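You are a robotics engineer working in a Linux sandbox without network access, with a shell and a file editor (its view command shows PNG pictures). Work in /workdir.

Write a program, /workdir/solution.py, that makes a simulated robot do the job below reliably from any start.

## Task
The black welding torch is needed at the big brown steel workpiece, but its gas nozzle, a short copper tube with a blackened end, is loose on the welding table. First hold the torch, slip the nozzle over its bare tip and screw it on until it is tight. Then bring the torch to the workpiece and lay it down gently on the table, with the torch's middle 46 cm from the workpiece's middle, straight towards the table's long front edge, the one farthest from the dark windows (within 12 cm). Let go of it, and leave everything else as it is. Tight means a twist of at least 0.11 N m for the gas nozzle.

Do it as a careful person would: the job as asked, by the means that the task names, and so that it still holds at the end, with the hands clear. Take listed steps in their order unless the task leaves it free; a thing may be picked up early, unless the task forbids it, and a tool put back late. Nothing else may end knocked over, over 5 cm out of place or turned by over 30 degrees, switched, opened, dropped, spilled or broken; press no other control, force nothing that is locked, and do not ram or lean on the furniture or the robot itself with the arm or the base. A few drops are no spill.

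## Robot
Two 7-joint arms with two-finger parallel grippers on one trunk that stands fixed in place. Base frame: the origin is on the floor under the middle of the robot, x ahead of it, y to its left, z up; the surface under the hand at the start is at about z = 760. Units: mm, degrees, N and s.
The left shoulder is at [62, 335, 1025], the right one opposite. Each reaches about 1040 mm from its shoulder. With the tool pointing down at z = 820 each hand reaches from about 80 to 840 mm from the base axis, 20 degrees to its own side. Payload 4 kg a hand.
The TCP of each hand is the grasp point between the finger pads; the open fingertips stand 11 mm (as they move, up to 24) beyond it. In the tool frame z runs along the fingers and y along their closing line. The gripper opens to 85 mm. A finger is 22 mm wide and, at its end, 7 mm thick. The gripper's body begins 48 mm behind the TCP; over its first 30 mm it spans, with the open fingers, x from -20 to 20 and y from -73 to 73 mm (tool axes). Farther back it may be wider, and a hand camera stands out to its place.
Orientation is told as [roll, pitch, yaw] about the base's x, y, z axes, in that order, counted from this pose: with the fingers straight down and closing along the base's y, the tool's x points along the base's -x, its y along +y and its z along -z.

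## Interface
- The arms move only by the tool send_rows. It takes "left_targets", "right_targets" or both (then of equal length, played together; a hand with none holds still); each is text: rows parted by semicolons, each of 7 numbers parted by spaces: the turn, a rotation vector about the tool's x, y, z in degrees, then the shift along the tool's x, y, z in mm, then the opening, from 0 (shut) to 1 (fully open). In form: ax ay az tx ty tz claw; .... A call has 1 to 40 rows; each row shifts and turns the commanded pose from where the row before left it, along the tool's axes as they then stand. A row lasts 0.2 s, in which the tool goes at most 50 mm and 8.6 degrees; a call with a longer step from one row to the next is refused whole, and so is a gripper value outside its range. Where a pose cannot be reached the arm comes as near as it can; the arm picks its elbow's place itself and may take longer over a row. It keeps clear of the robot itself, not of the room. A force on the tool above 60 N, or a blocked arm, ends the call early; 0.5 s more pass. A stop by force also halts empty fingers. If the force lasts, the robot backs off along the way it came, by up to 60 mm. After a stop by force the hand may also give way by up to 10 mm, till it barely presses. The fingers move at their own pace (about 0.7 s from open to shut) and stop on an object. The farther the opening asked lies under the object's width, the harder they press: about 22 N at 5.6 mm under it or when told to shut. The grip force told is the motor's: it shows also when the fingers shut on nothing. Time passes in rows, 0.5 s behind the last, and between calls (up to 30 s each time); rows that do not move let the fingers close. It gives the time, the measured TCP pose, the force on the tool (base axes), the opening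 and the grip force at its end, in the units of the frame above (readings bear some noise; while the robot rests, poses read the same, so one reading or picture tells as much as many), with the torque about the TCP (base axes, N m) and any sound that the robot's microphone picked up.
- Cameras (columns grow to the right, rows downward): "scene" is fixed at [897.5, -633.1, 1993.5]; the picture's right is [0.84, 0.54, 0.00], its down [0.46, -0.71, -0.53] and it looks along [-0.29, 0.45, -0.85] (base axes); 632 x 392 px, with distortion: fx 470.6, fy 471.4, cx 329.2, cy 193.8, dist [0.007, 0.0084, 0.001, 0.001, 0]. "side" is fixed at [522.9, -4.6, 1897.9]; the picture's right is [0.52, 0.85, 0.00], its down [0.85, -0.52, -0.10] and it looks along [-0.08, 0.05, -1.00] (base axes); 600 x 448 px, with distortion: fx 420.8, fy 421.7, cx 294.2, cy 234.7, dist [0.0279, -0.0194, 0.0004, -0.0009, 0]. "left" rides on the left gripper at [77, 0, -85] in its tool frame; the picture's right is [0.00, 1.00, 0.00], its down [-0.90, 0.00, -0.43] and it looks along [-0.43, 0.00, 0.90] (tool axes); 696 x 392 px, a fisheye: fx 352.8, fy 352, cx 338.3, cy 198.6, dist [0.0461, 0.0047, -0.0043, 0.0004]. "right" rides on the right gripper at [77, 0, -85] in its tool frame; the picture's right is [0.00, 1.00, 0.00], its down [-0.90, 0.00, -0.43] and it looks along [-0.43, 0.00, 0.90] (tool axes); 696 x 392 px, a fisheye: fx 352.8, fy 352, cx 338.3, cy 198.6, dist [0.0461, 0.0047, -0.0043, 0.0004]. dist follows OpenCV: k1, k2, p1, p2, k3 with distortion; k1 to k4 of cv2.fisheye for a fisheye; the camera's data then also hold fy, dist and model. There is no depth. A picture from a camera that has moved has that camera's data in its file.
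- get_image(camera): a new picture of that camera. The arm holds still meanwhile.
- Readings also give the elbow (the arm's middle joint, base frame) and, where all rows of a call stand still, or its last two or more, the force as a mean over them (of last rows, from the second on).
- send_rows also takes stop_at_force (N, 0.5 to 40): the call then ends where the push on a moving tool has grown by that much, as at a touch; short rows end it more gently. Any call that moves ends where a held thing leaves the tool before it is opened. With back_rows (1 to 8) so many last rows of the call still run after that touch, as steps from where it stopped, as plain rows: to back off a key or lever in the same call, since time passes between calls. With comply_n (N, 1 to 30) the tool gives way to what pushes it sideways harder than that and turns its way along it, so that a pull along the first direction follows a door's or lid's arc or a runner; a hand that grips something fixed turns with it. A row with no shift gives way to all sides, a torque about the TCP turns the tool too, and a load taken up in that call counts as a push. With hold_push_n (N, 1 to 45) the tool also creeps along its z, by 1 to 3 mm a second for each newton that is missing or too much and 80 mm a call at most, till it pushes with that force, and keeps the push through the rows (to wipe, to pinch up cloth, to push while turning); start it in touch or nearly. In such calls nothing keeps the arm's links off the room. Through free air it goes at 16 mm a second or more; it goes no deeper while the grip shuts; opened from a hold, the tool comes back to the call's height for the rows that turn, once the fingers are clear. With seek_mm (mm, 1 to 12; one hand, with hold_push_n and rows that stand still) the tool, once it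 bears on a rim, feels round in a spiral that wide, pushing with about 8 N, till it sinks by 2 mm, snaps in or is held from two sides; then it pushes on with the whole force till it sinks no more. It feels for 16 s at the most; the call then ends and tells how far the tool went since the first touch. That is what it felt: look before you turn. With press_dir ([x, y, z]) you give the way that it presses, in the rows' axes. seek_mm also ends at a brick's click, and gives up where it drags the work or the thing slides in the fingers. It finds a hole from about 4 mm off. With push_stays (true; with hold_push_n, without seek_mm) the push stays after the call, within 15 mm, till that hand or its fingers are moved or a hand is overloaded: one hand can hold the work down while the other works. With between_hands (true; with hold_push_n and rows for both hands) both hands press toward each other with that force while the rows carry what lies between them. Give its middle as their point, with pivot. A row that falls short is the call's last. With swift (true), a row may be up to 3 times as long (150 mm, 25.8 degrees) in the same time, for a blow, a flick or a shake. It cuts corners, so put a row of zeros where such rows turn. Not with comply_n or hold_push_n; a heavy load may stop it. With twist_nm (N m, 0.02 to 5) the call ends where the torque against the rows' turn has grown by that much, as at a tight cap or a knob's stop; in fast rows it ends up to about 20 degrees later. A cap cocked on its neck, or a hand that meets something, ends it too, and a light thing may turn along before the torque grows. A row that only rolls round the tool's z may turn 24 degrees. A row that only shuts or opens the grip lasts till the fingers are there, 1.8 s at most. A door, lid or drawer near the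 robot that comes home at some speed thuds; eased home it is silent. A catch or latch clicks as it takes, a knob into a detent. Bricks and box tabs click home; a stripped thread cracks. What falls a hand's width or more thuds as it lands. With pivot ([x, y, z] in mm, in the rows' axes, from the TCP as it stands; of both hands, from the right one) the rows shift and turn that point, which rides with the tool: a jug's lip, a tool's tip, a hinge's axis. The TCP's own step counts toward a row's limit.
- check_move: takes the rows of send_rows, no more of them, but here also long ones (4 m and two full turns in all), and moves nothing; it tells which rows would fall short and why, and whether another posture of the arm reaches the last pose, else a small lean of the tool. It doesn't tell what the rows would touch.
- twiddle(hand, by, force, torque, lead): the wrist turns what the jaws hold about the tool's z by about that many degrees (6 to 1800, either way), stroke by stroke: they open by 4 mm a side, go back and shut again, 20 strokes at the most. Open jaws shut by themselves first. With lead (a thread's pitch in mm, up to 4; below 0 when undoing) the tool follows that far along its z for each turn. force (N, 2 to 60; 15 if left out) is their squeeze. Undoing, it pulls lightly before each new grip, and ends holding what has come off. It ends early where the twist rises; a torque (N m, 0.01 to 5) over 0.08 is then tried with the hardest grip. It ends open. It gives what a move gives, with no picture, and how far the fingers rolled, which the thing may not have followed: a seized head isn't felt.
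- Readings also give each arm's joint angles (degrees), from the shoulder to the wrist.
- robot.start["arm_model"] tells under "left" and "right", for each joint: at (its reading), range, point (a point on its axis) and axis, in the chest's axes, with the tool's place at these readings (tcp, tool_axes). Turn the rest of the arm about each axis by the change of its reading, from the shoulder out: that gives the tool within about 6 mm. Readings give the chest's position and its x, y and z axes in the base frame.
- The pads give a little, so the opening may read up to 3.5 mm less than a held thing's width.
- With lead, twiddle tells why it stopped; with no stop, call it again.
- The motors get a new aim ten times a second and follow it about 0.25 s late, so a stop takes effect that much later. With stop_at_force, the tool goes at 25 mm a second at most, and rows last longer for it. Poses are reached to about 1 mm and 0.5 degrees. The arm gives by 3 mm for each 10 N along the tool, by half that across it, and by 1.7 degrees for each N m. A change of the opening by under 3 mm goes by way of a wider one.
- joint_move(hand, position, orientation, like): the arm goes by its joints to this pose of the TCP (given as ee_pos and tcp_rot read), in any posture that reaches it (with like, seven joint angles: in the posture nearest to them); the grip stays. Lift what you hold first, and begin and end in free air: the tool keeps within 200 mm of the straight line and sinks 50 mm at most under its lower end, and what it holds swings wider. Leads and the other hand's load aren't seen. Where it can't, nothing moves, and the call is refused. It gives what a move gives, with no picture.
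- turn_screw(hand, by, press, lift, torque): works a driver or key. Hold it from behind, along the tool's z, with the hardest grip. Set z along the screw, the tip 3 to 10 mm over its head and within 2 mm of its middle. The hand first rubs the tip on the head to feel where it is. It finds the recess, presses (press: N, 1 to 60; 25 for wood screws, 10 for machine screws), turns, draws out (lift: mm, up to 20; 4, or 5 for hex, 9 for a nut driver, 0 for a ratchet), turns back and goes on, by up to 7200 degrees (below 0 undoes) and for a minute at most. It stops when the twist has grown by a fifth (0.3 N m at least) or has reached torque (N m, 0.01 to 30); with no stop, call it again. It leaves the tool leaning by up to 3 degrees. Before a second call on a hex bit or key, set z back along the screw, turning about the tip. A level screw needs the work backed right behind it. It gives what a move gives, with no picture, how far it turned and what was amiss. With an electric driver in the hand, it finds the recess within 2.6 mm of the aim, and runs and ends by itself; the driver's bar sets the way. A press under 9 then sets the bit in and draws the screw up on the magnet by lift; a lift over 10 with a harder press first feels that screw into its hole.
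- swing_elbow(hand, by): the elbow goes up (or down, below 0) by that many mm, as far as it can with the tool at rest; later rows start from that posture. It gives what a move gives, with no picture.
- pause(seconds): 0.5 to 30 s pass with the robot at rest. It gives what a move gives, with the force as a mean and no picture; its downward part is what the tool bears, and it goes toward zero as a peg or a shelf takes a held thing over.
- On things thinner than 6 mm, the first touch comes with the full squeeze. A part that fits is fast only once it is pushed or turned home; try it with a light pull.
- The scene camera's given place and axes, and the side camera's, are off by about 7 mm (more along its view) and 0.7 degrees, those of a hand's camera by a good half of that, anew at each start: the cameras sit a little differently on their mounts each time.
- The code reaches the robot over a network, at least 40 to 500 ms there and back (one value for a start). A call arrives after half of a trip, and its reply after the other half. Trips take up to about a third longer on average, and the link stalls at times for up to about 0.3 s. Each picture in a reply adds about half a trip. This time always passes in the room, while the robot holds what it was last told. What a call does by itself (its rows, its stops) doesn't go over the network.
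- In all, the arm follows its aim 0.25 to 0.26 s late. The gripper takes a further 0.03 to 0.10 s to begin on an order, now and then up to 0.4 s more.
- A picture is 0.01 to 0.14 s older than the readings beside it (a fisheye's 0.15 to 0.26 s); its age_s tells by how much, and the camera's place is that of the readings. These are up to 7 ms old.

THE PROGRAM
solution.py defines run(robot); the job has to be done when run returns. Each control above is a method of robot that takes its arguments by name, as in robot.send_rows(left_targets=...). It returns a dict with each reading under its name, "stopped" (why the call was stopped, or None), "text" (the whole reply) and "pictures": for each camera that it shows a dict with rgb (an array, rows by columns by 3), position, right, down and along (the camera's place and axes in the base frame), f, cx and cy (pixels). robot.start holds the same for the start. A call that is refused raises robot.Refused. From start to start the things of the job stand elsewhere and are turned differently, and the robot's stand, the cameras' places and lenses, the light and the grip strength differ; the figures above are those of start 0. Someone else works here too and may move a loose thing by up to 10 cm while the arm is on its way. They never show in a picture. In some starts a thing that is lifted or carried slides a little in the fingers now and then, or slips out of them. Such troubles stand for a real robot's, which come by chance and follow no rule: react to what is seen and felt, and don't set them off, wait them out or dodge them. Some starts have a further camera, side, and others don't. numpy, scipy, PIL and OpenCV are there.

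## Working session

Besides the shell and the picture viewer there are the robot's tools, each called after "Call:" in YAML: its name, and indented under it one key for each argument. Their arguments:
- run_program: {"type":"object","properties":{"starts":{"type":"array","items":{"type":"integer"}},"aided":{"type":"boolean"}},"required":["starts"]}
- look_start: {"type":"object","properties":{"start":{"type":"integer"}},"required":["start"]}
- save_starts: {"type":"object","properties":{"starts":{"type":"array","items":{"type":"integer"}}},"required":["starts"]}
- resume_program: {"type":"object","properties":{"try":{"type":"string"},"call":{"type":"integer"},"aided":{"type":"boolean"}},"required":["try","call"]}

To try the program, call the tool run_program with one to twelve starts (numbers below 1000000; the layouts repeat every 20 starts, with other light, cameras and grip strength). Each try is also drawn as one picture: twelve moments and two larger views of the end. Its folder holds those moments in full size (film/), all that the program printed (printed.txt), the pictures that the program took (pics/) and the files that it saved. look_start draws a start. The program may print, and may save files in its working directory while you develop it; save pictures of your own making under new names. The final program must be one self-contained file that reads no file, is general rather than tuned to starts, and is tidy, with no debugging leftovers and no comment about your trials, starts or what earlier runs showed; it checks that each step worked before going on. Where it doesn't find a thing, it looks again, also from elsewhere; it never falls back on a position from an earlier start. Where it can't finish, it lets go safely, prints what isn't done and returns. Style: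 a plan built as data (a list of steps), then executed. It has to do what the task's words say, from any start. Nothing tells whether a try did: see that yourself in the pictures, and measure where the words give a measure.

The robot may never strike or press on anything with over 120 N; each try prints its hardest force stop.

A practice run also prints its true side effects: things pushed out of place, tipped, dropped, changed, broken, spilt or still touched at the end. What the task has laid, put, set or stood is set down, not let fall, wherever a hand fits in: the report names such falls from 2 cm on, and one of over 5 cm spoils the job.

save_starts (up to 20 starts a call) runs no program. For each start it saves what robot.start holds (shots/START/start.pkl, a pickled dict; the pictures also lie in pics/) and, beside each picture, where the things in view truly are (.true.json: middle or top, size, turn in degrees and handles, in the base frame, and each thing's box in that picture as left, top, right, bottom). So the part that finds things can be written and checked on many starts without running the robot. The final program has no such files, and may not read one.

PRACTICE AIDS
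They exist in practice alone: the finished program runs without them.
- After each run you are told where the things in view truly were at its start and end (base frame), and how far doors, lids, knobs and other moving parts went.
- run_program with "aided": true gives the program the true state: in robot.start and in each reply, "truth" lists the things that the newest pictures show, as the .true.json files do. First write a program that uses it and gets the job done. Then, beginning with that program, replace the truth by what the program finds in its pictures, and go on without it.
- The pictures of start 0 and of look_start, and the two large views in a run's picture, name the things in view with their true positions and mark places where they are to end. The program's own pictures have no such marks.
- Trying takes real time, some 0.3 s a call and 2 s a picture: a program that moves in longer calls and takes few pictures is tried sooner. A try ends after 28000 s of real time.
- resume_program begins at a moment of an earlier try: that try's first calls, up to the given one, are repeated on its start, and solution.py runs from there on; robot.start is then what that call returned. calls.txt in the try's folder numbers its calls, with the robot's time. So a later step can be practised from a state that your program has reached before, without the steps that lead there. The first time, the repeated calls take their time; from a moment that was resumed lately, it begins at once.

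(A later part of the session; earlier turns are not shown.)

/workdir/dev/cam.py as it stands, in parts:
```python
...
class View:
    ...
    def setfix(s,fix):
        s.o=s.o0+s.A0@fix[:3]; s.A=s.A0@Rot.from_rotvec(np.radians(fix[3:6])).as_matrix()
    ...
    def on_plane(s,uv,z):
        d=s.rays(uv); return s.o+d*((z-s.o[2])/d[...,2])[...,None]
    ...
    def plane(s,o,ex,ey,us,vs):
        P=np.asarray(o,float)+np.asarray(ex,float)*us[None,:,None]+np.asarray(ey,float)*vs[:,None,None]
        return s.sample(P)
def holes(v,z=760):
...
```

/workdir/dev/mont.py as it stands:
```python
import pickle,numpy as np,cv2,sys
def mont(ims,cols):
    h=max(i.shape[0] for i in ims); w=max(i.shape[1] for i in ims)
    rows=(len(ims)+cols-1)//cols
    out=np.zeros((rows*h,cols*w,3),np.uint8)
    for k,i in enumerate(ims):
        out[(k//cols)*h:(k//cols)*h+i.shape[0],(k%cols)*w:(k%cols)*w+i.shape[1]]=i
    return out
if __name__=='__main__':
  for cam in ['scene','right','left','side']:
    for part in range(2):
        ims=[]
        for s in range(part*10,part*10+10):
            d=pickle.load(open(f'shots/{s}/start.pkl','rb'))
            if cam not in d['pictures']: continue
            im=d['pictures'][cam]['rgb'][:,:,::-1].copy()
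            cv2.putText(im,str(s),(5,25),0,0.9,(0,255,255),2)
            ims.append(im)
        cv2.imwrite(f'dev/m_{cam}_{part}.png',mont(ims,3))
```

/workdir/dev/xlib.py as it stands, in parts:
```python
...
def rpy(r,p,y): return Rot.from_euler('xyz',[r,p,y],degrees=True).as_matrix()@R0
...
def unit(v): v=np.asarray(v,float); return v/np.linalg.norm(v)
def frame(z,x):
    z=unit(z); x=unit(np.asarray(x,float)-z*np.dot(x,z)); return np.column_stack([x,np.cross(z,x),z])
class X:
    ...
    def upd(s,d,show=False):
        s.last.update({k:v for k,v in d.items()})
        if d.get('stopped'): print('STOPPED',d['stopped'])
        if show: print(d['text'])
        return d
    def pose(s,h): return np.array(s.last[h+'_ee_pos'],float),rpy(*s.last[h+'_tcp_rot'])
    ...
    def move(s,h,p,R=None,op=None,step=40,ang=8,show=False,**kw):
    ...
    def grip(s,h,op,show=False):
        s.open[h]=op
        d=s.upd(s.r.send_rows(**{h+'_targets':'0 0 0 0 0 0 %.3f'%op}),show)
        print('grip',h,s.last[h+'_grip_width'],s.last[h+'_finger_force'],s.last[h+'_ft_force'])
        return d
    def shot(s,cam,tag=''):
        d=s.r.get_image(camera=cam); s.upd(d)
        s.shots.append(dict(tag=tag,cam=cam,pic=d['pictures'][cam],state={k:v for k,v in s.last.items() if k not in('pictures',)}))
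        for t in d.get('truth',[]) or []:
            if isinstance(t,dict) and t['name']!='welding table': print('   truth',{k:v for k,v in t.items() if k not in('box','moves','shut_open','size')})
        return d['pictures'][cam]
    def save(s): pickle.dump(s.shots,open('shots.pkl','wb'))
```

```bash
cd /workdir; cat > dev/c1.py <<'E'
import sys;sys.path.insert(0,'dev')
from cam import *
import pickle
S=pickle.load(open('runs/003_start0/shots.pkl','rb'))
st=pickle.load(open('shots/0/start.pkl','rb'))
for cam,idx in(('left',[2,3]),('right',[4,5,6,7,8])):
    V=[View(st['pictures'][cam])]+[View(S[i]['pic']) for i in idx]
    H=[holes(v) for v in V]
    P=V[0].on_plane(H[0][:,:2],760); ph=np.angle(np.exp(2j*np.pi*P[:,:2]/50).mean(0))*50/2/np.pi
    for v,h in zip(V,H):
        # per-view free pose
        def res(x):
            v.setfix(x); P=v.on_plane(h[:,:2],760)[:,:2]
            return ((P-ph+25)%50-25).ravel()
        r=least_squares(res,np.zeros(6),loss='soft_l1',f_scale=0.4)
        print(cam,len(h),r.x,np.std(r.fun),np.median(abs(r.fun)),'cam shift',v.o-v.o0)
    v=V[0];h=H[0]
    P=v.on_plane(h[:,:2],760)[:,:2]; e=(P-ph+25)%50-25
    if cam=='left':
        o=np.lexsort((P[:,1],np.round((P[:,0]-ph[0])/50)))
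        for i in o[::3]: print(P[i],e[i])
E
python3 dev/c1.py
```

```text
left 108 [ 0.69 -1.79  8.41 -0.11  0.   -0.59] 0.2390660538407465 0.13884354073046268 cam shift [ 2.    0.69 -8.36]
left 48 [ 2.1   0.58  5.24  0.08  0.04 -0.6 ] 2.337036655073286 0.14231647931966052 cam shift [ 2.78  2.07 -4.49]
left 9 [-2.55 -1.68  3.5  -0.8  -0.15 -0.63] 0.168142362128409 0.11378659003389657 cam shift [-2.35 -2.44 -3.17]
[ 394.   -392.99] [0.13 0.58]
[ 443.85 -293.61] [-0.02 -0.04]
[ 444.1  -143.32] [0.23 0.25]
[443.92   6.49] [0.05 0.06]
[443.92 156.62] [0.05 0.19]
[444.03 306.69] [0.16 0.26]
[ 493.59 -243.39] [-0.28  0.18]
[493.79 -93.59] [-0.07 -0.02]
[493.95 106.58] [0.09 0.15]
[493.67 256.48] [-0.2   0.05]
[493.79 506.42] [-0.08 -0.01]
[ 543.64 -143.46] [-0.22  0.11]
[543.78   6.6 ] [-0.09  0.17]
[543.99 156.46] [0.12 0.03]
[543.76 306.45] [-0.1   0.02]
[593.97 -43.68] [ 0.1  -0.11]
[594.02 106.55] [0.16 0.12]
[593.6  256.47] [-0.26  0.04]
[593.65 406.8 ] [-0.22  0.37]
[ 643.67 -293.46] [-0.2   0.11]
[644.15 -43.69] [ 0.28 -0.13]
[644.05 106.48] [0.18 0.05]
[643.62 256.69] [-0.25  0.26]
[643.87 456.41] [-0.   -0.02]
[ 693.99 -143.93] [ 0.12 -0.36]
[694.07   6.28] [ 0.2  -0.16]
[694.03 156.46] [0.16 0.03]
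[693.32 306.4 ] [-0.55 -0.03]
[743.72 -93.56] [-0.14  0.01]
[744.    56.11] [ 0.13 -0.32]
[743.8  206.39] [-0.07 -0.04]
[743.55 356.38] [-0.32 -0.06]
[793.85   6.13] [-0.01 -0.3 ]
[793.81 156.43] [-0.05 -0.01]
[843.99  55.93] [ 0.12 -0.5 ]
[894.51   5.65] [ 0.65 -0.78]
right 86 [ 1.54 -0.8   4.79 -0.04 -0.17  0.  ] 0.18256612760662155 0.12258370012449404 cam shift [ 1.34  1.54 -4.66]
right 24 [ 3.38  2.07  3.25 -0.03 -0.17 -0.02] 0.18473341662769222 0.10934020511126619 cam shift [ 3.28  3.37 -2.04]
right 20 [ 5.6   2.21  4.27 -0.26 -0.3  -0.01] 0.15612887501272146 0.09705135199180859 cam shift [-3.92  5.54 -2.9 ]
right 42 [ 1.19  0.99  4.16 -0.06 -0.24  0.11] 3.026419904488426 0.11567430258148192 cam shift [ 2.74 -1.07 -3.32]
right 62 [ 6.14 -1.83  3.73 -0.06 -0.1  -0.07] 0.2204352828891181 0.15744235443958132 cam shift [-4.39  4.28 -4.16]
right 18 [ 5.43 -1.7   1.89 -0.06 -0.17  0.04] 0.27696083990271614 0.18926590805546084 cam shift [-4.34  3.34 -2.45]
```

```bash
cd /workdir; cat > dev/c1.py <<'E'
import sys;sys.path.insert(0,'dev')
from cam import *
import pickle
S=pickle.load(open('runs/003_start0/shots.pkl','rb'))
st=pickle.load(open('shots/0/start.pkl','rb'))
for cam,idx in(('left',[2,3]),('right',[4,5,6,7,8])):
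    V=[View(st['pictures'][cam])]+[View(S[i]['pic']) for i in idx]
    H=[holes(v) for v in V]
    P=V[0].on_plane(H[0][:,:2],760); ph=np.angle(np.exp(2j*np.pi*(P[:,:2]-[500,0])/50).mean(0))*50/2/np.pi
    f0=V[0].f.copy()
    def res(x,mode):
        out=[]
        for v,h in zip(V,H):
            v.f=f0*(1+(x[10]/100 if mode&2 else 0))
            pitch=50+(x[9] if mode&1 else 0)
            v.setfix(x[:6]); P=v.on_plane(h[:,:2],760)[:,:2]-[500,0]
            c,s=np.cos(x[8]/1000),np.sin(x[8]/1000)
            Q=P@np.array([[c,-s],[s,c]])-x[6:8]
            out.append(((Q+pitch/2)%pitch-pitch/2).ravel())
        return np.concatenate(out)
    for mode in range(4):
        r=least_squares(res,np.r_[np.zeros(6),ph,0,0,0],args=(mode,),loss='cauchy',f_scale=0.4)
        print(cam,mode,r.x,np.median(abs(r.fun)))
        if mode==1:
            k=0
            for h in H:
                e=r.fun[k:k+2*len(h)].reshape(-1,2);k+=2*len(h); print('     ',np.median(e,0))
# camera pose vs tcp pose
R0=np.diag([-1.,1.,-1.])
for s in S[:12]:
    h=s['cam']; p=np.array(s['state'][h+'_ee_pos']); R=Rot.from_euler('xyz',s['state'][h+'_tcp_rot'],degrees=True).as_matrix()@R0
    v=View(s['pic']); print(h,R.T@(v.o-p),Rot.from_matrix(R.T@v.A).as_rotvec(degrees=True),s['pic']['age_s'])
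E
python3 dev/c1.py
```

```text
left 0 [ -0.91   0.67   9.24  -0.06  -0.3   -0.    -4.67   4.19 -11.49   0.     0.  ] 0.2247099504156722
left 1 [-0.72  2.9   3.08 -0.09  0.16 -0.86 -3.49  4.4   5.35  0.8   0.  ] 0.1574216886619837
      [-0.01 -0.03]
      [0.04 0.07]
      [-0.    0.05]
left 2 [ 0.87  2.89  3.83  0.03 -0.46 -0.23 -2.95  3.6  -7.69 -0.04  1.19] 0.28114443832532743
left 3 [-0.65  2.92  2.88 -0.08  0.14 -0.84 -3.46  4.41  4.82  0.77  0.08] 0.15916203937701212
right 0 [ 4.97  5.04  6.81  0.09 -0.04 -0.28 -5.64  2.07  5.3   0.    0.  ] 0.3612278408838847
right 1 [ 3.54  3.23  1.29 -0.14 -0.17  0.1  -4.73  4.79 -1.93  0.79  0.  ] 0.20931450386921568
      [-0.1  -0.01]
      [-0.07  0.19]
      [-0.04 -0.02]
      [ 0.19 -0.21]
      [ 0.19 -0.06]
      [-0.2  0.9]
right 2 [ 5.66  2.36  2.52 -0.08 -0.27 -0.12 -6.37  0.69  1.98 -1.13  0.73] 0.4854566295553582
right 3 [ 3.6   3.19  1.98 -0.14 -0.18  0.09 -4.77  4.9  -1.8   0.81 -0.21] 0.20945388861760605
left [ 76.58  -0.6  -83.36] [-19.98 -19.95  88.39] 0.206
left [ 76.64  -0.53 -83.45] [-19.88 -20.06  88.38] 0.196
left [ 75.4   -0.78 -83.6 ] [-19.87 -20.11  88.44] 0.198
left [ 76.55   0.57 -84.16] [-19.93 -19.99  88.39] 0.191
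right [ 77.55   0.76 -84.74] [-19.94 -19.93  88.44] 0.242
right [ 76.58   1.21 -84.6 ] [-19.94 -19.95  88.46] 0.245
right [ 78.34  -0.42 -84.74] [-20.05 -19.99  88.23] 0.236
right [ 77.41   1.3  -84.74] [-19.98 -20.09  88.56] 0.239
right [ 76.79   1.12 -84.94] [-20.   -19.96  88.46] 0.241
right [ 76.87   0.91 -84.47] [-20.03 -19.97  88.49] 0.233
right [ 76.85   0.96 -84.46] [-19.96 -19.97  88.4 ] 0.23
right [ 77.09   1.2  -84.86] [-19.94 -20.01  88.49] 0.238
```

```bash
cd /workdir; cat > dev/c2.py <<'E'
import sys;sys.path.insert(0,'dev')
from cam import *
from mont import mont
import pickle
S=pickle.load(open('runs/003_start0/shots.pkl','rb'))
FR=np.array([3.54,3.23,1.29,-0.14,-0.17,0.1]);FL=np.array([-0.72,2.9,3.08,-0.09,0.16,-0.86])
ims=[]
def grid(im,us,vs,step=10):
    im=im.copy()
    for i,u in enumerate(us):
        if abs(u/step-round(u/step))<1e-6: cv2.line(im,(i,0),(i,8),(0,255,0)); cv2.putText(im,'%d'%u,(i-10,20),0,0.35,(0,255,0))
    for i,u in enumerate(vs):
        if abs(u/step-round(u/step))<1e-6: cv2.line(im,(0,i),(8,i),(0,255,0)); cv2.putText(im,'%d'%u,(10,i+3),0,0.35,(0,255,0))
    return im
for i in (4,5,6):
    v=View(S[i]['pic'],FR)
    us=np.arange(280,440,0.125);vs=np.arange(-445,-400,0.125)
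    ims.append(grid(v.plane([0,0,768],[1,0,0],[0,1,0],us,vs),us,vs))
v=View(S[3]['pic'],FL)
us=np.arange(745,905,0.125);vs=np.arange(-22,23,0.125)
d=np.array([500,-30,0])-v.o; d[2]=0; d/=np.linalg.norm(d)
ims.append(grid(v.plane([500,-30,0],[0,0,1],np.cross(d,[0,0,1]),us,vs),us,vs))
cv2.imwrite('dev/a.png',np.vstack(ims)[:,:,::-1])
E
python3 dev/c2.py
```

```text
(no output)
```

View /workdir/dev/a.png

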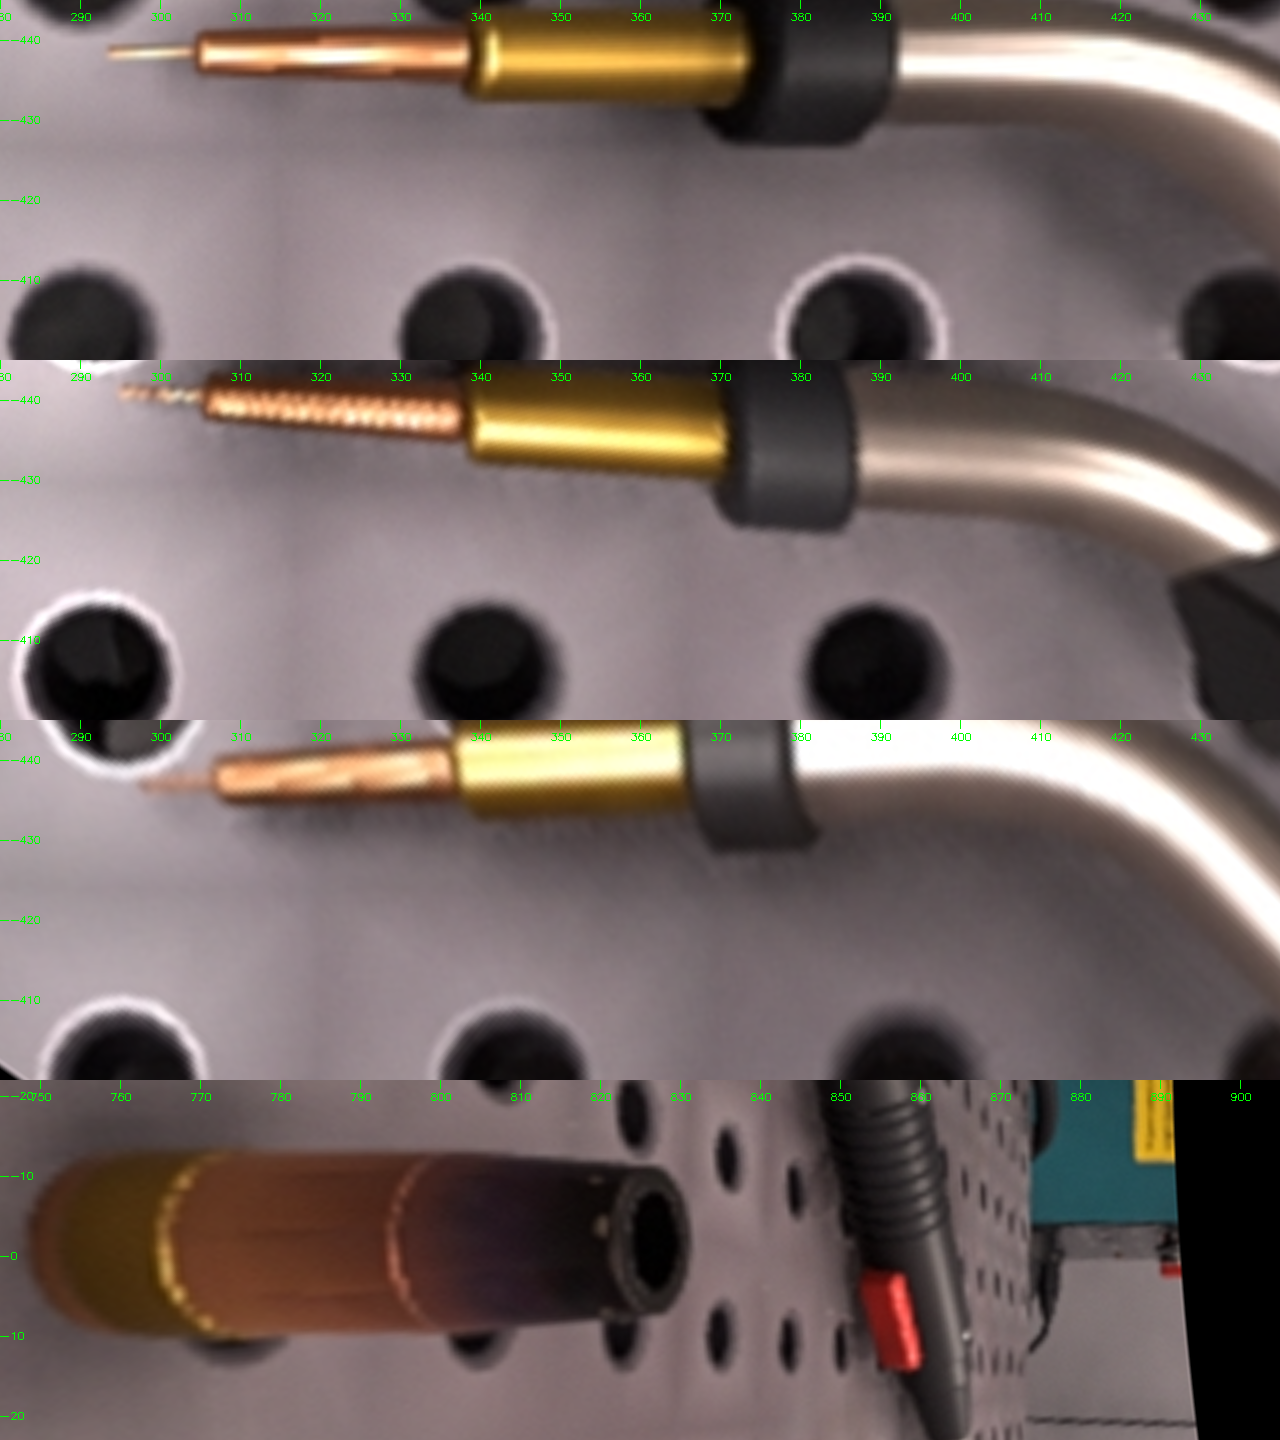

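```bash
cd /workdir; cat > dev/e2.py <<'E'
def rot(axis,deg): return Rot.from_rotvec(unit(axis)*np.radians(deg)).as_matrix()
def J(x,h): print('   joints',h,x.last[h+'_joint angles'],x.last[h+'_elbow'])
def run(robot):
    x=X(robot)
    x.move('left',[500,0,950],rpy(0,0,-90)); x.shot('left','cal')
    x.move('left',[500,-30,950],rpy(0,0,0)); x.shot('left','cal')
    x.move('left',[500,-30,860],op=0.6); x.shot('left','noz')
    x.move('left',[500,-30,800],step=15); x.shot('left','noz')
    x.grip('left',0); x.shot('left','nozheld')
    x.move('left',[500,-30,860],step=15); x.shot('left','nozlift')
    x.move('left',[480,250,950]); 
    x.move('right',[565,-287,830],rpy(0,0,45),op=0.75)
    x.move('right',[565,-287,783],step=15); 
    x.grip('right',0); x.shot('right','held')
    x.move('right',[565,-287,830],step=10)
    R=rpy(0,0,-55)
    x.move('right',[630,-220,840],R,step=20,ang=5); x.shot('right','yawed')
    R=R@rot([1,0,0],-55); R=rot(np.cross(R[:,0],[0,0,1]),10)@R
    x.move('right',[630,-220,860],R,step=20,ang=5); J(x,'right'); x.upd(robot.pause(seconds=1));print(x.last['right_mean force'],x.last['right_ft_torque']); x.shot('right','rolled'); x.shot('scene','rolled')
    p,R=x.pose('right'); T=R@rot([1,0,0],11.5)
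    tip=p+R@[0,0,4]+T@[290.6,77,0]; t=T@unit([1,1,0]); print('tip',tip,t)
    L=frame(-t,[-1,0,0])
    x.move('left',tip+t*140,L); J(x,'left'); x.shot('left','far')
    x.move('left',tip+t*75,L); J(x,'left'); x.shot('left','near')
    for a in (60,120,180):
        x.move('left',tip+t*75,L@rot([0,0,1],a)); J(x,'left'); x.shot('left','near')
    x.move('left',tip+t*75,L@rot([0,0,1],90));x.move('left',tip+t*75,L); x.shot('left','near')
    x.shot('scene','end');x.shot('side','end')
    x.save()
E
cat dev/xlib.py dev/e2.py > solution.py
```

```text
(no output)
```

Call:
run_program:
  starts: [0]
  aided: true

```text
start 0: the program ran to its end; ended at 52 s after 39 calls; force stops 0; side effects: torch is still touched; torch/cap is still touched; picture: runs/004_start0/film.png
truly, at the start (base frame, mm): welding torch middle [471.0, -327.0, 771.0], turned -90.0 degrees; welding table top [686.0, -72.0, 760.0], turned -90.0 degrees; torch trigger middle [506.0, -313.0, 774.0], slid to -0.0 (shut 0.0, open 4.0); gas nozzle middle [500.0, -30.0, 793.0], turned -90.0 degrees
truly, at the end (base frame, mm): welding torch middle [636.0, -114.0, 873.0], turned 145.0 degrees; welding table top [686.0, -72.0, 760.0], turned -90.0 degrees; gas nozzle middle [527.0, 97.0, 996.0], turned -90.0 degrees; torch trigger middle [634.0, -152.0, 867.0], slid to -0.0 (shut 0.0, open 4.0)
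truly, parts that move: torch trigger slides from 0 (shut) to 4 (open) mm: -0 at the start, -0 to -0 on the way, -0 at the end
, 391.6, 885.6]
   truth {'name': 'welding torch', 'centre': [636.0, -115.0, 873.0], 'yaw': 145.0, 'tilt': 68, 'foot_top_z': [728.0, 1019.0], 'handles': [[632.0, -216.0, 857.0]]}
   truth {'name': 'gas nozzle', 'centre': [525.0, 97.0, 997.0], 'yaw': -169.0, 'tilt': 54, 'foot_top_z': [965.0, 1029.0]}
   truth {'name': 'torch trigger', 'centre': [634.0, -152.0, 867.0], 'axis': [-0.72, -0.27, -0.64], 'now': -0.0}
move left [ 525.57  102.95 1001.21] err [-0.87  1.05 -0.71] rot [ 8.86 90.61 66.64] F [0.2, 0.1, 0.0] [-0.02, -0.01, -0.01] w 22.8 t 46.6
   joints left [-6.5, 109.2, -169.4, 92.3, 91.3, 117.5, 174.8] [453.4, 394.3, 890.5]
   truth {'name': 'welding torch', 'centre': [636.0, -114.0, 873.0], 'yaw': 145.0, 'tilt': 68, 'foot_top_z': [728.0, 1019.0], 'handles': [[632.0, -216.0, 857.0]]}
   truth {'name': 'gas nozzle', 'centre': [525.0, 96.0, 997.0], 'yaw': -169.0, 'tilt': 54, 'foot_top_z': [965.0, 1029.0]}
   truth {'name': 'torch trigger', 'centre': [634.0, -152.0, 867.0], 'axis': [-0.72, -0.27, -0.64], 'now': -0.0}
move left [ 525.57  102.95 1001.21] err [-0.77  1.05 -0.71] rot [ 2.06 18.36 13.51] F [0.9, -0.3, -0.9] [0.01, -0.01, 0.0] w 22.8 t 48.0
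move left [ 525.57  102.95 1001.21] err [-0.47  1.05  0.09] rot [-0.13 -0.36 -0.18] F [-0.8, -1.7, 0.0] [0.07, 0.02, 0.02] w 22.8 t 50.6
   truth {'name': 'welding torch', 'centre': [636.0, -115.0, 873.0], 'yaw': 145.0, 'tilt': 68, 'foot_top_z': [728.0, 1018.0], 'handles': [[632.0, -216.0, 857.0]]}
   truth {'name': 'gas nozzle', 'centre': [527.0, 97.0, 996.0], 'yaw': -90.0, 'tilt': 54, 'foot_top_z': [967.0, 1025.0]}
   truth {'name': 'torch trigger', 'centre': [634.0, -152.0, 867.0], 'axis': [-0.72, -0.27, -0.64], 'now': -0.0}
   truth {'name': 'welding torch', 'centre': [636.0, -115.0, 873.0], 'yaw': 145.0, 'tilt': 68, 'foot_top_z': [728.0, 1018.0], 'handles': [[632.0, -216.0, 857.0]]}
   truth {'name': 'gas nozzle', 'centre': [527.0, 97.0, 996.0], 'yaw': -90.0, 'tilt': 54, 'foot_top_z': [967.0, 1025.0]}
   truth {'name': 'torch trigger', 'centre': [634.0, -152.0, 867.0], 'axis': [-0.72, -0.27, -0.64], 'now': -0.0}
   truth {'name': 'welding torch', 'centre': [636.0, -114.0, 873.0], 'yaw': 145.0, 'tilt': 68, 'foot_top_z': [728.0, 1018.0], 'handles': [[632.0, -216.0, 857.0]]}
   truth {'name': 'gas nozzle', 'centre': [527.0, 97.0, 996.0], 'yaw': -90.0, 'tilt': 54, 'foot_top_z': [967.0, 1025.0]}
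   truth {'name': 'torch trigger', 'centre': [634.0, -152.0, 867.0], 'axis': [-0.72, -0.27, -0.64], 'now': -0.0}
```

```bash
cd /workdir; grep -v truth runs/004_start0/printed.txt | cut -c1-200; python3 - <<'E'
import pickle,cv2,sys
sys.path.insert(0,'dev')
from mont import mont
S=pickle.load(open('runs/004_start0/shots.pkl','rb'))
cv2.imwrite('dev/a.png',mont([s['pic']['rgb'][:,:,::-1] for s in [S[i] for i in (3,4,5,8,10,11,12,13,16)]],3))
E
```

```text
move left [500.   0. 950.] err [ 4.3 10.6 20.9] rot [-0.4  -0.05 13.1 ] F [0.6, 0.3, -0.2] [0.01, 0.0, 0.01] w 85.0 t 3.4
move left [500. -30. 950.] err [ 0.7 -0.5  1.1] rot [ 0.4 -0.1 -0.1] F [-0.5, -0.2, -0.2] [0.0, 0.02, -0.01] w 85.0 t 6.5
move left [500. -30. 860.] err [ 0.6 -0.7 -1.5] rot [-0.1  0.  -0.2] F [-0.1, -0.4, 0.2] [0.01, 0.0, 0.03] w 51.2 t 8.3
move left [500. -30. 800.] err [-2.5  0.7  1.1] rot [0. 0. 0.] F [-0.8, 1.0, -0.3] [-0.01, 0.01, -0.01] w 51.2 t 10.5
grip left 22.8 21.4 [-1.0, 0.0, 1.0]
move left [500. -30. 860.] err [-0.3  0.3 -1. ] rot [0. 0. 0.] F [-0.9, -0.5, -0.4] [0.01, 0.02, 0.0] w 22.8 t 14.3
move left [480. 250. 950.] err [-0.3  0.  -0.9] rot [-0.1  0.1 -0. ] F [0.4, -0.9, -0.7] [0.03, 0.01, -0.01] w 22.8 t 17.1
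move right [ 565. -287.  830.] err [-0.4  1.4  0.3] rot [0.28 0.   0.  ] F [0.0, -0.2, 0.3] [0.0, -0.01, 0.05] w 64.5 t 19.2
move right [ 565. -287.  783.] err [1.1 0.4 0.2] rot [0. 0. 0.] F [-0.6, -0.7, 1.3] [0.01, 0.03, 0.06] w 63.8 t 20.9
grip right 37.2 22.0 [0.0, 0.4, 3.0]
move right [ 565. -287.  830.] err [ 0.6 -2.3 -0.7] rot [ 0.07 -0.07 -0.1 ] F [0.2, -0.4, -9.7] [0.18, -0.11, -0.01] w 37.0 t 25.0
move right [ 630. -220.  840.] err [-0.4  0.8 -0.3] rot [-0.42  0.07  0.6 ] F [1.2, -0.2, -8.0] [-0.11, -0.17, 0.25] w 37.4 t 29.9
move right [ 630. -220.  860.] err [-1.1 -0.5 -0.2] rot [-0.92  0.44 -0.15] F [0.6, -0.8, -8.1] [-0.69, -0.12, 0.25] w 37.4 t 33.8
   joints right [-27.3, 46.1, -26.4, 118.2, 57.7, -28.7, 72.2] [326.8, -474.9, 1318.0]
[0.52, -0.68, -7.84] [-0.74, -0.16, 0.24]
tip [519.88  42.6  957.05] [0.08 0.8  0.59]
move left [ 530.5   155.26 1039.48] err [ 0.8  -0.76  1.22] rot [-0.21  0.05 -0.18] F [-1.1, 0.2, -1.7] [0.0, -0.01, 0.04] w 22.8 t 38.6
   joints left [-39.4, 85.4, -118.7, 85.7, 49.7, 78.6, 127.9] [377.1, 608.6, 1066.9]
move left [ 525.57  102.95 1001.21] err [-0.57  0.15  1.39] rot [-0.01  0.03  0.31] F [0.5, 0.7, -0.6] [-0.03, -0.01, -0.03] w 22.8 t 40.2
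   joints left [-36.2, 87.2, -114.1, 91.3, 53.9, 70.3, 124.1] [390.3, 590.3, 1052.6]
move left [ 525.57  102.95 1001.21] err [0.83 1.05 0.09] rot [ 0.26  0.12 -0.03] F [1.3, -0.7, -0.3] [-0.01, 0.03, 0.01] w 22.8 t 43.1
   joints left [-28.1, 98.2, -132.4, 91.0, 69.1, 86.4, 175.1] [421.1, 538.5, 971.5]
move left [ 525.57  102.95 1001.21] err [-0.47  1.65 -1.31] rot [ 4.44 42.41 31.27] F [0.4, -0.3, -0.5] [-0.01, -0.01, 0.0] w 22.8 t 45.2
   joints left [-6.5, 109.2, -169.4, 92.2, 91.3, 117.6, 175.0] [453.4, 391.6, 885.6]
move left [ 525.57  102.95 1001.21] err [-0.87  1.05 -0.71] rot [ 8.86 90.61 66.64] F [0.2, 0.1, 0.0] [-0.02, -0.01, -0.01] w 22.8 t 46.6
   joints left [-6.5, 109.2, -169.4, 92.3, 91.3, 117.5, 174.8] [453.4, 394.3, 890.5]
move left [ 525.57  102.95 1001.21] err [-0.77  1.05 -0.71] rot [ 2.06 18.36 13.51] F [0.9, -0.3, -0.9] [0.01, -0.01, 0.0] w 22.8 t 48.0
move left [ 525.57  102.95 1001.21] err [-0.47  1.05  0.09] rot [-0.13 -0.36 -0.18] F [-0.8, -1.7, 0.0] [0.07, 0.02, 0.02] w 22.8 t 50.6
```

View /workdir/dev/a.png

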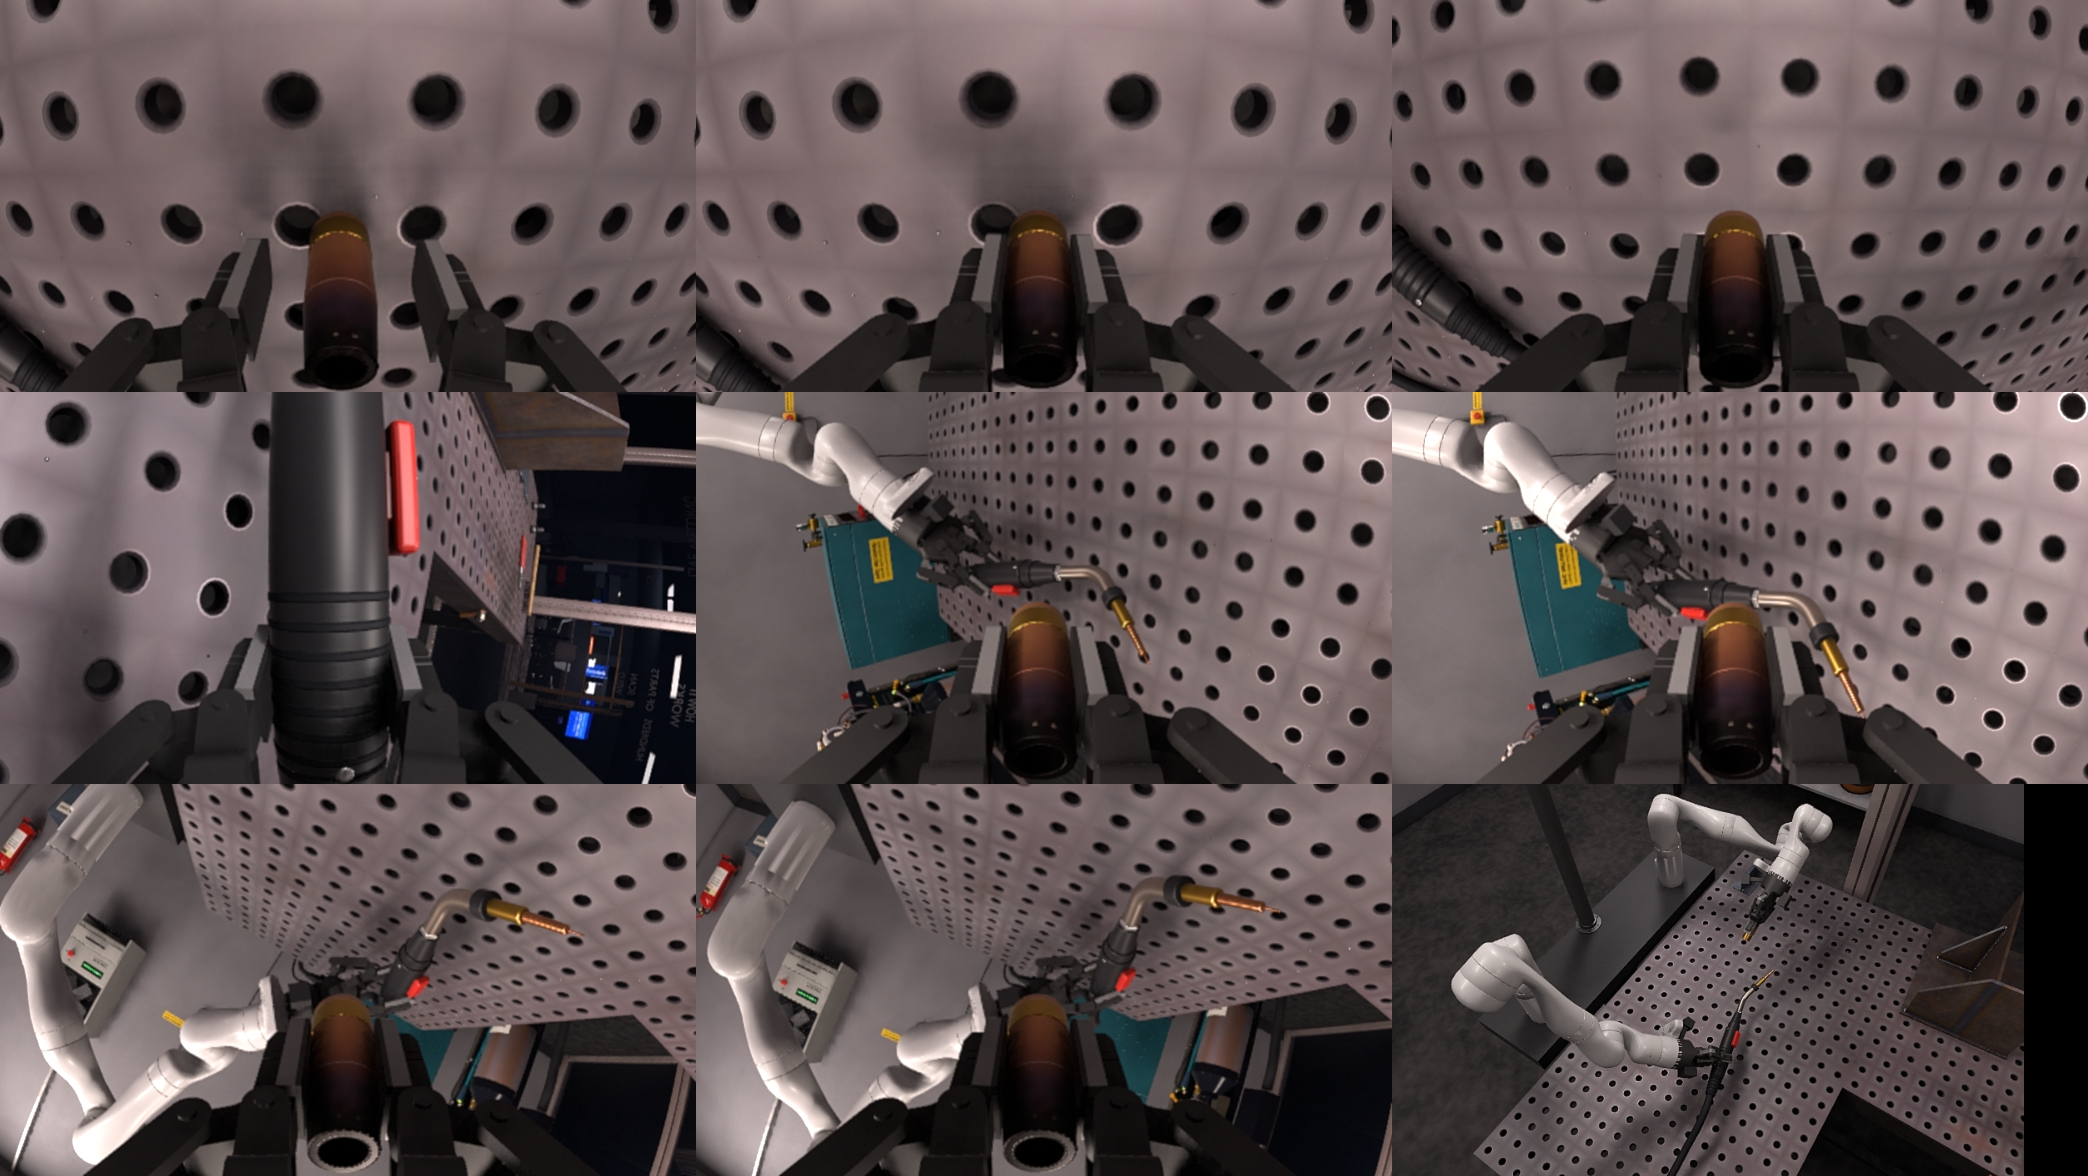

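View /workdir/runs/004_start0/film.png

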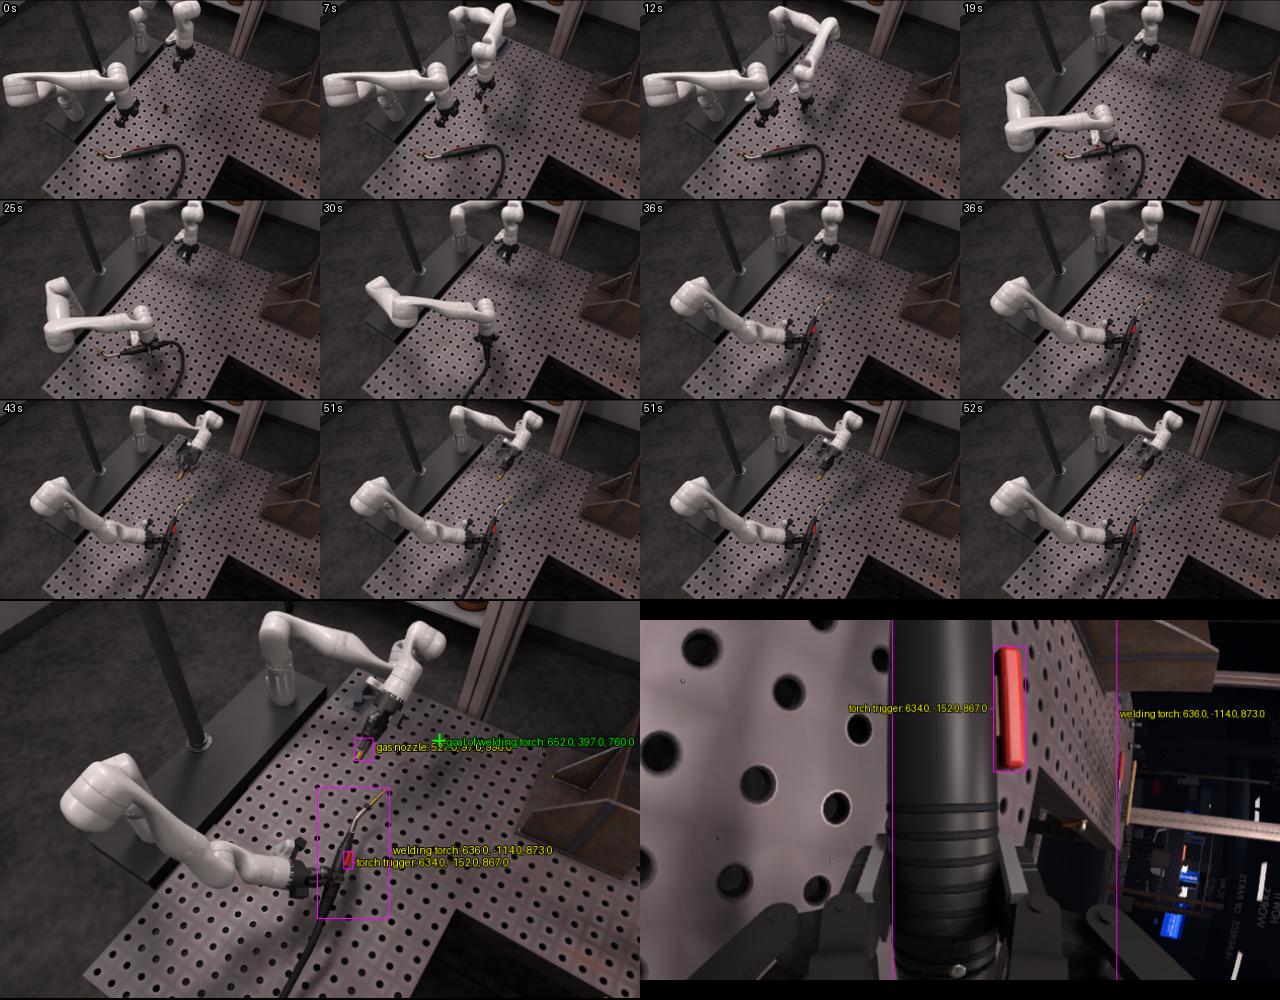

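```bash
cd /workdir; grep -E "^move right|welding torch|trigger" runs/004_start0/printed.txt | cut -c1-170 | sed -n '13,26p'; ls runs/004_start0/film
```

```text
move right [ 565. -287.  830.] err [-0.4  1.4  0.3] rot [0.28 0.   0.  ] F [0.0, -0.2, 0.3] [0.0, -0.01, 0.05] w 64.5 t 19.2
move right [ 565. -287.  783.] err [1.1 0.4 0.2] rot [0. 0. 0.] F [-0.6, -0.7, 1.3] [0.01, 0.03, 0.06] w 63.8 t 20.9
   truth {'name': 'welding torch', 'centre': [471.0, -327.0, 771.0], 'yaw': -90.0, 'tilt': 98, 'foot_top_z': [711.0, 831.0], 'handles': [[565.0, -287.0, 779.0]]}
   truth {'name': 'torch trigger', 'centre': [506.0, -313.0, 774.0], 'axis': [0.7, -0.69, 0.2], 'now': -0.0}
move right [ 565. -287.  830.] err [ 0.6 -2.3 -0.7] rot [ 0.07 -0.07 -0.1 ] F [0.2, -0.4, -9.7] [0.18, -0.11, -0.01] w 37.0 t 25.0
move right [ 630. -220.  840.] err [-0.4  0.8 -0.3] rot [-0.42  0.07  0.6 ] F [1.2, -0.2, -8.0] [-0.11, -0.17, 0.25] w 37.4 t 29.9
   truth {'name': 'welding torch', 'centre': [606.0, -121.0, 808.0], 'yaw': 170.0, 'tilt': 106, 'foot_top_z': [740.0, 876.0], 'handles': [[628.0, -218.0, 834.0]]}
   truth {'name': 'torch trigger', 'centre': [613.0, -157.0, 818.0], 'axis': [-0.81, -0.55, 0.2], 'now': -0.0}
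move right [ 630. -220.  860.] err [-1.1 -0.5 -0.2] rot [-0.92  0.44 -0.15] F [0.6, -0.8, -8.1] [-0.69, -0.12, 0.25] w 37.4 t 33.8
   truth {'name': 'welding torch', 'centre': [635.0, -114.0, 873.0], 'yaw': 145.0, 'tilt': 67, 'foot_top_z': [728.0, 1019.0], 'handles': [[632.0, -215.0, 857.0]]}
   truth {'name': 'torch trigger', 'centre': [633.0, -151.0, 867.0], 'axis': [-0.72, -0.27, -0.64], 'now': -0.0}
   truth {'name': 'welding torch', 'centre': [635.0, -114.0, 873.0], 'yaw': 145.0, 'tilt': 67, 'foot_top_z': [727.0, 1019.0], 'handles': [[632.0, -215.0, 857.0]]}
   truth {'name': 'torch trigger', 'centre': [633.0, -151.0, 867.0], 'axis': [-0.72, -0.27, -0.64], 'now': -0.0}
   truth {'name': 'welding torch', 'centre': [636.0, -115.0, 873.0], 'yaw': 145.0, 'tilt': 67, 'foot_top_z': [728.0, 1019.0], 'handles': [[632.0, -216.0, 857.0]]}
00_0s.png
01_7s.png
02_12s.png
03_19s.png
04_25s.png
05_30s.png
06_36s.png
07_36s.png
08_43s.png
09_51s.png
10_51s.png
11_52s.png
```

```bash
cd /workdir; cat > dev/c3.py <<'E'
import sys;sys.path.insert(0,'dev')
from cam import *
import pickle
S=pickle.load(open('runs/003_start0/shots.pkl','rb'))
FR=np.array([3.54,3.23,1.29,-0.14,-0.17,0.1])
def grid(im,us,vs,step=20):
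    im=im.copy()
    for i,u in enumerate(us):
        if abs(u/step-round(u/step))<1e-6: cv2.line(im,(i,0),(i,8),(0,255,0)); cv2.putText(im,'%d'%u,(i-10,20),0,0.4,(0,255,0))
    for i,u in enumerate(vs):
        if abs(u/10-round(u/10))<1e-6: cv2.line(im,(0,i),(8,i),(0,255,0)); cv2.putText(im,'%d'%u,(10,i+3),0,0.4,(0,255,0))
    return im
ex=np.array([-.7071,-.7071,0]);ey=np.array([-.693,.693,-.2])
ims=[]
for i,vs in((6,np.arange(-30,95,.25)),(7,np.arange(-35,40,.25))):
    us=np.arange(-150,310,.25)
    im=View(S[i]['pic'],FR).plane([565,-287,779],ex,ey,us,vs)
    im=(255*(im/255)**0.7).astype(np.uint8)
    ims.append(grid(im,us,vs))
cv2.imwrite('dev/a.png',np.vstack(ims)[:,:,::-1])
E
python3 dev/c3.py
```

```text
(no output)
```

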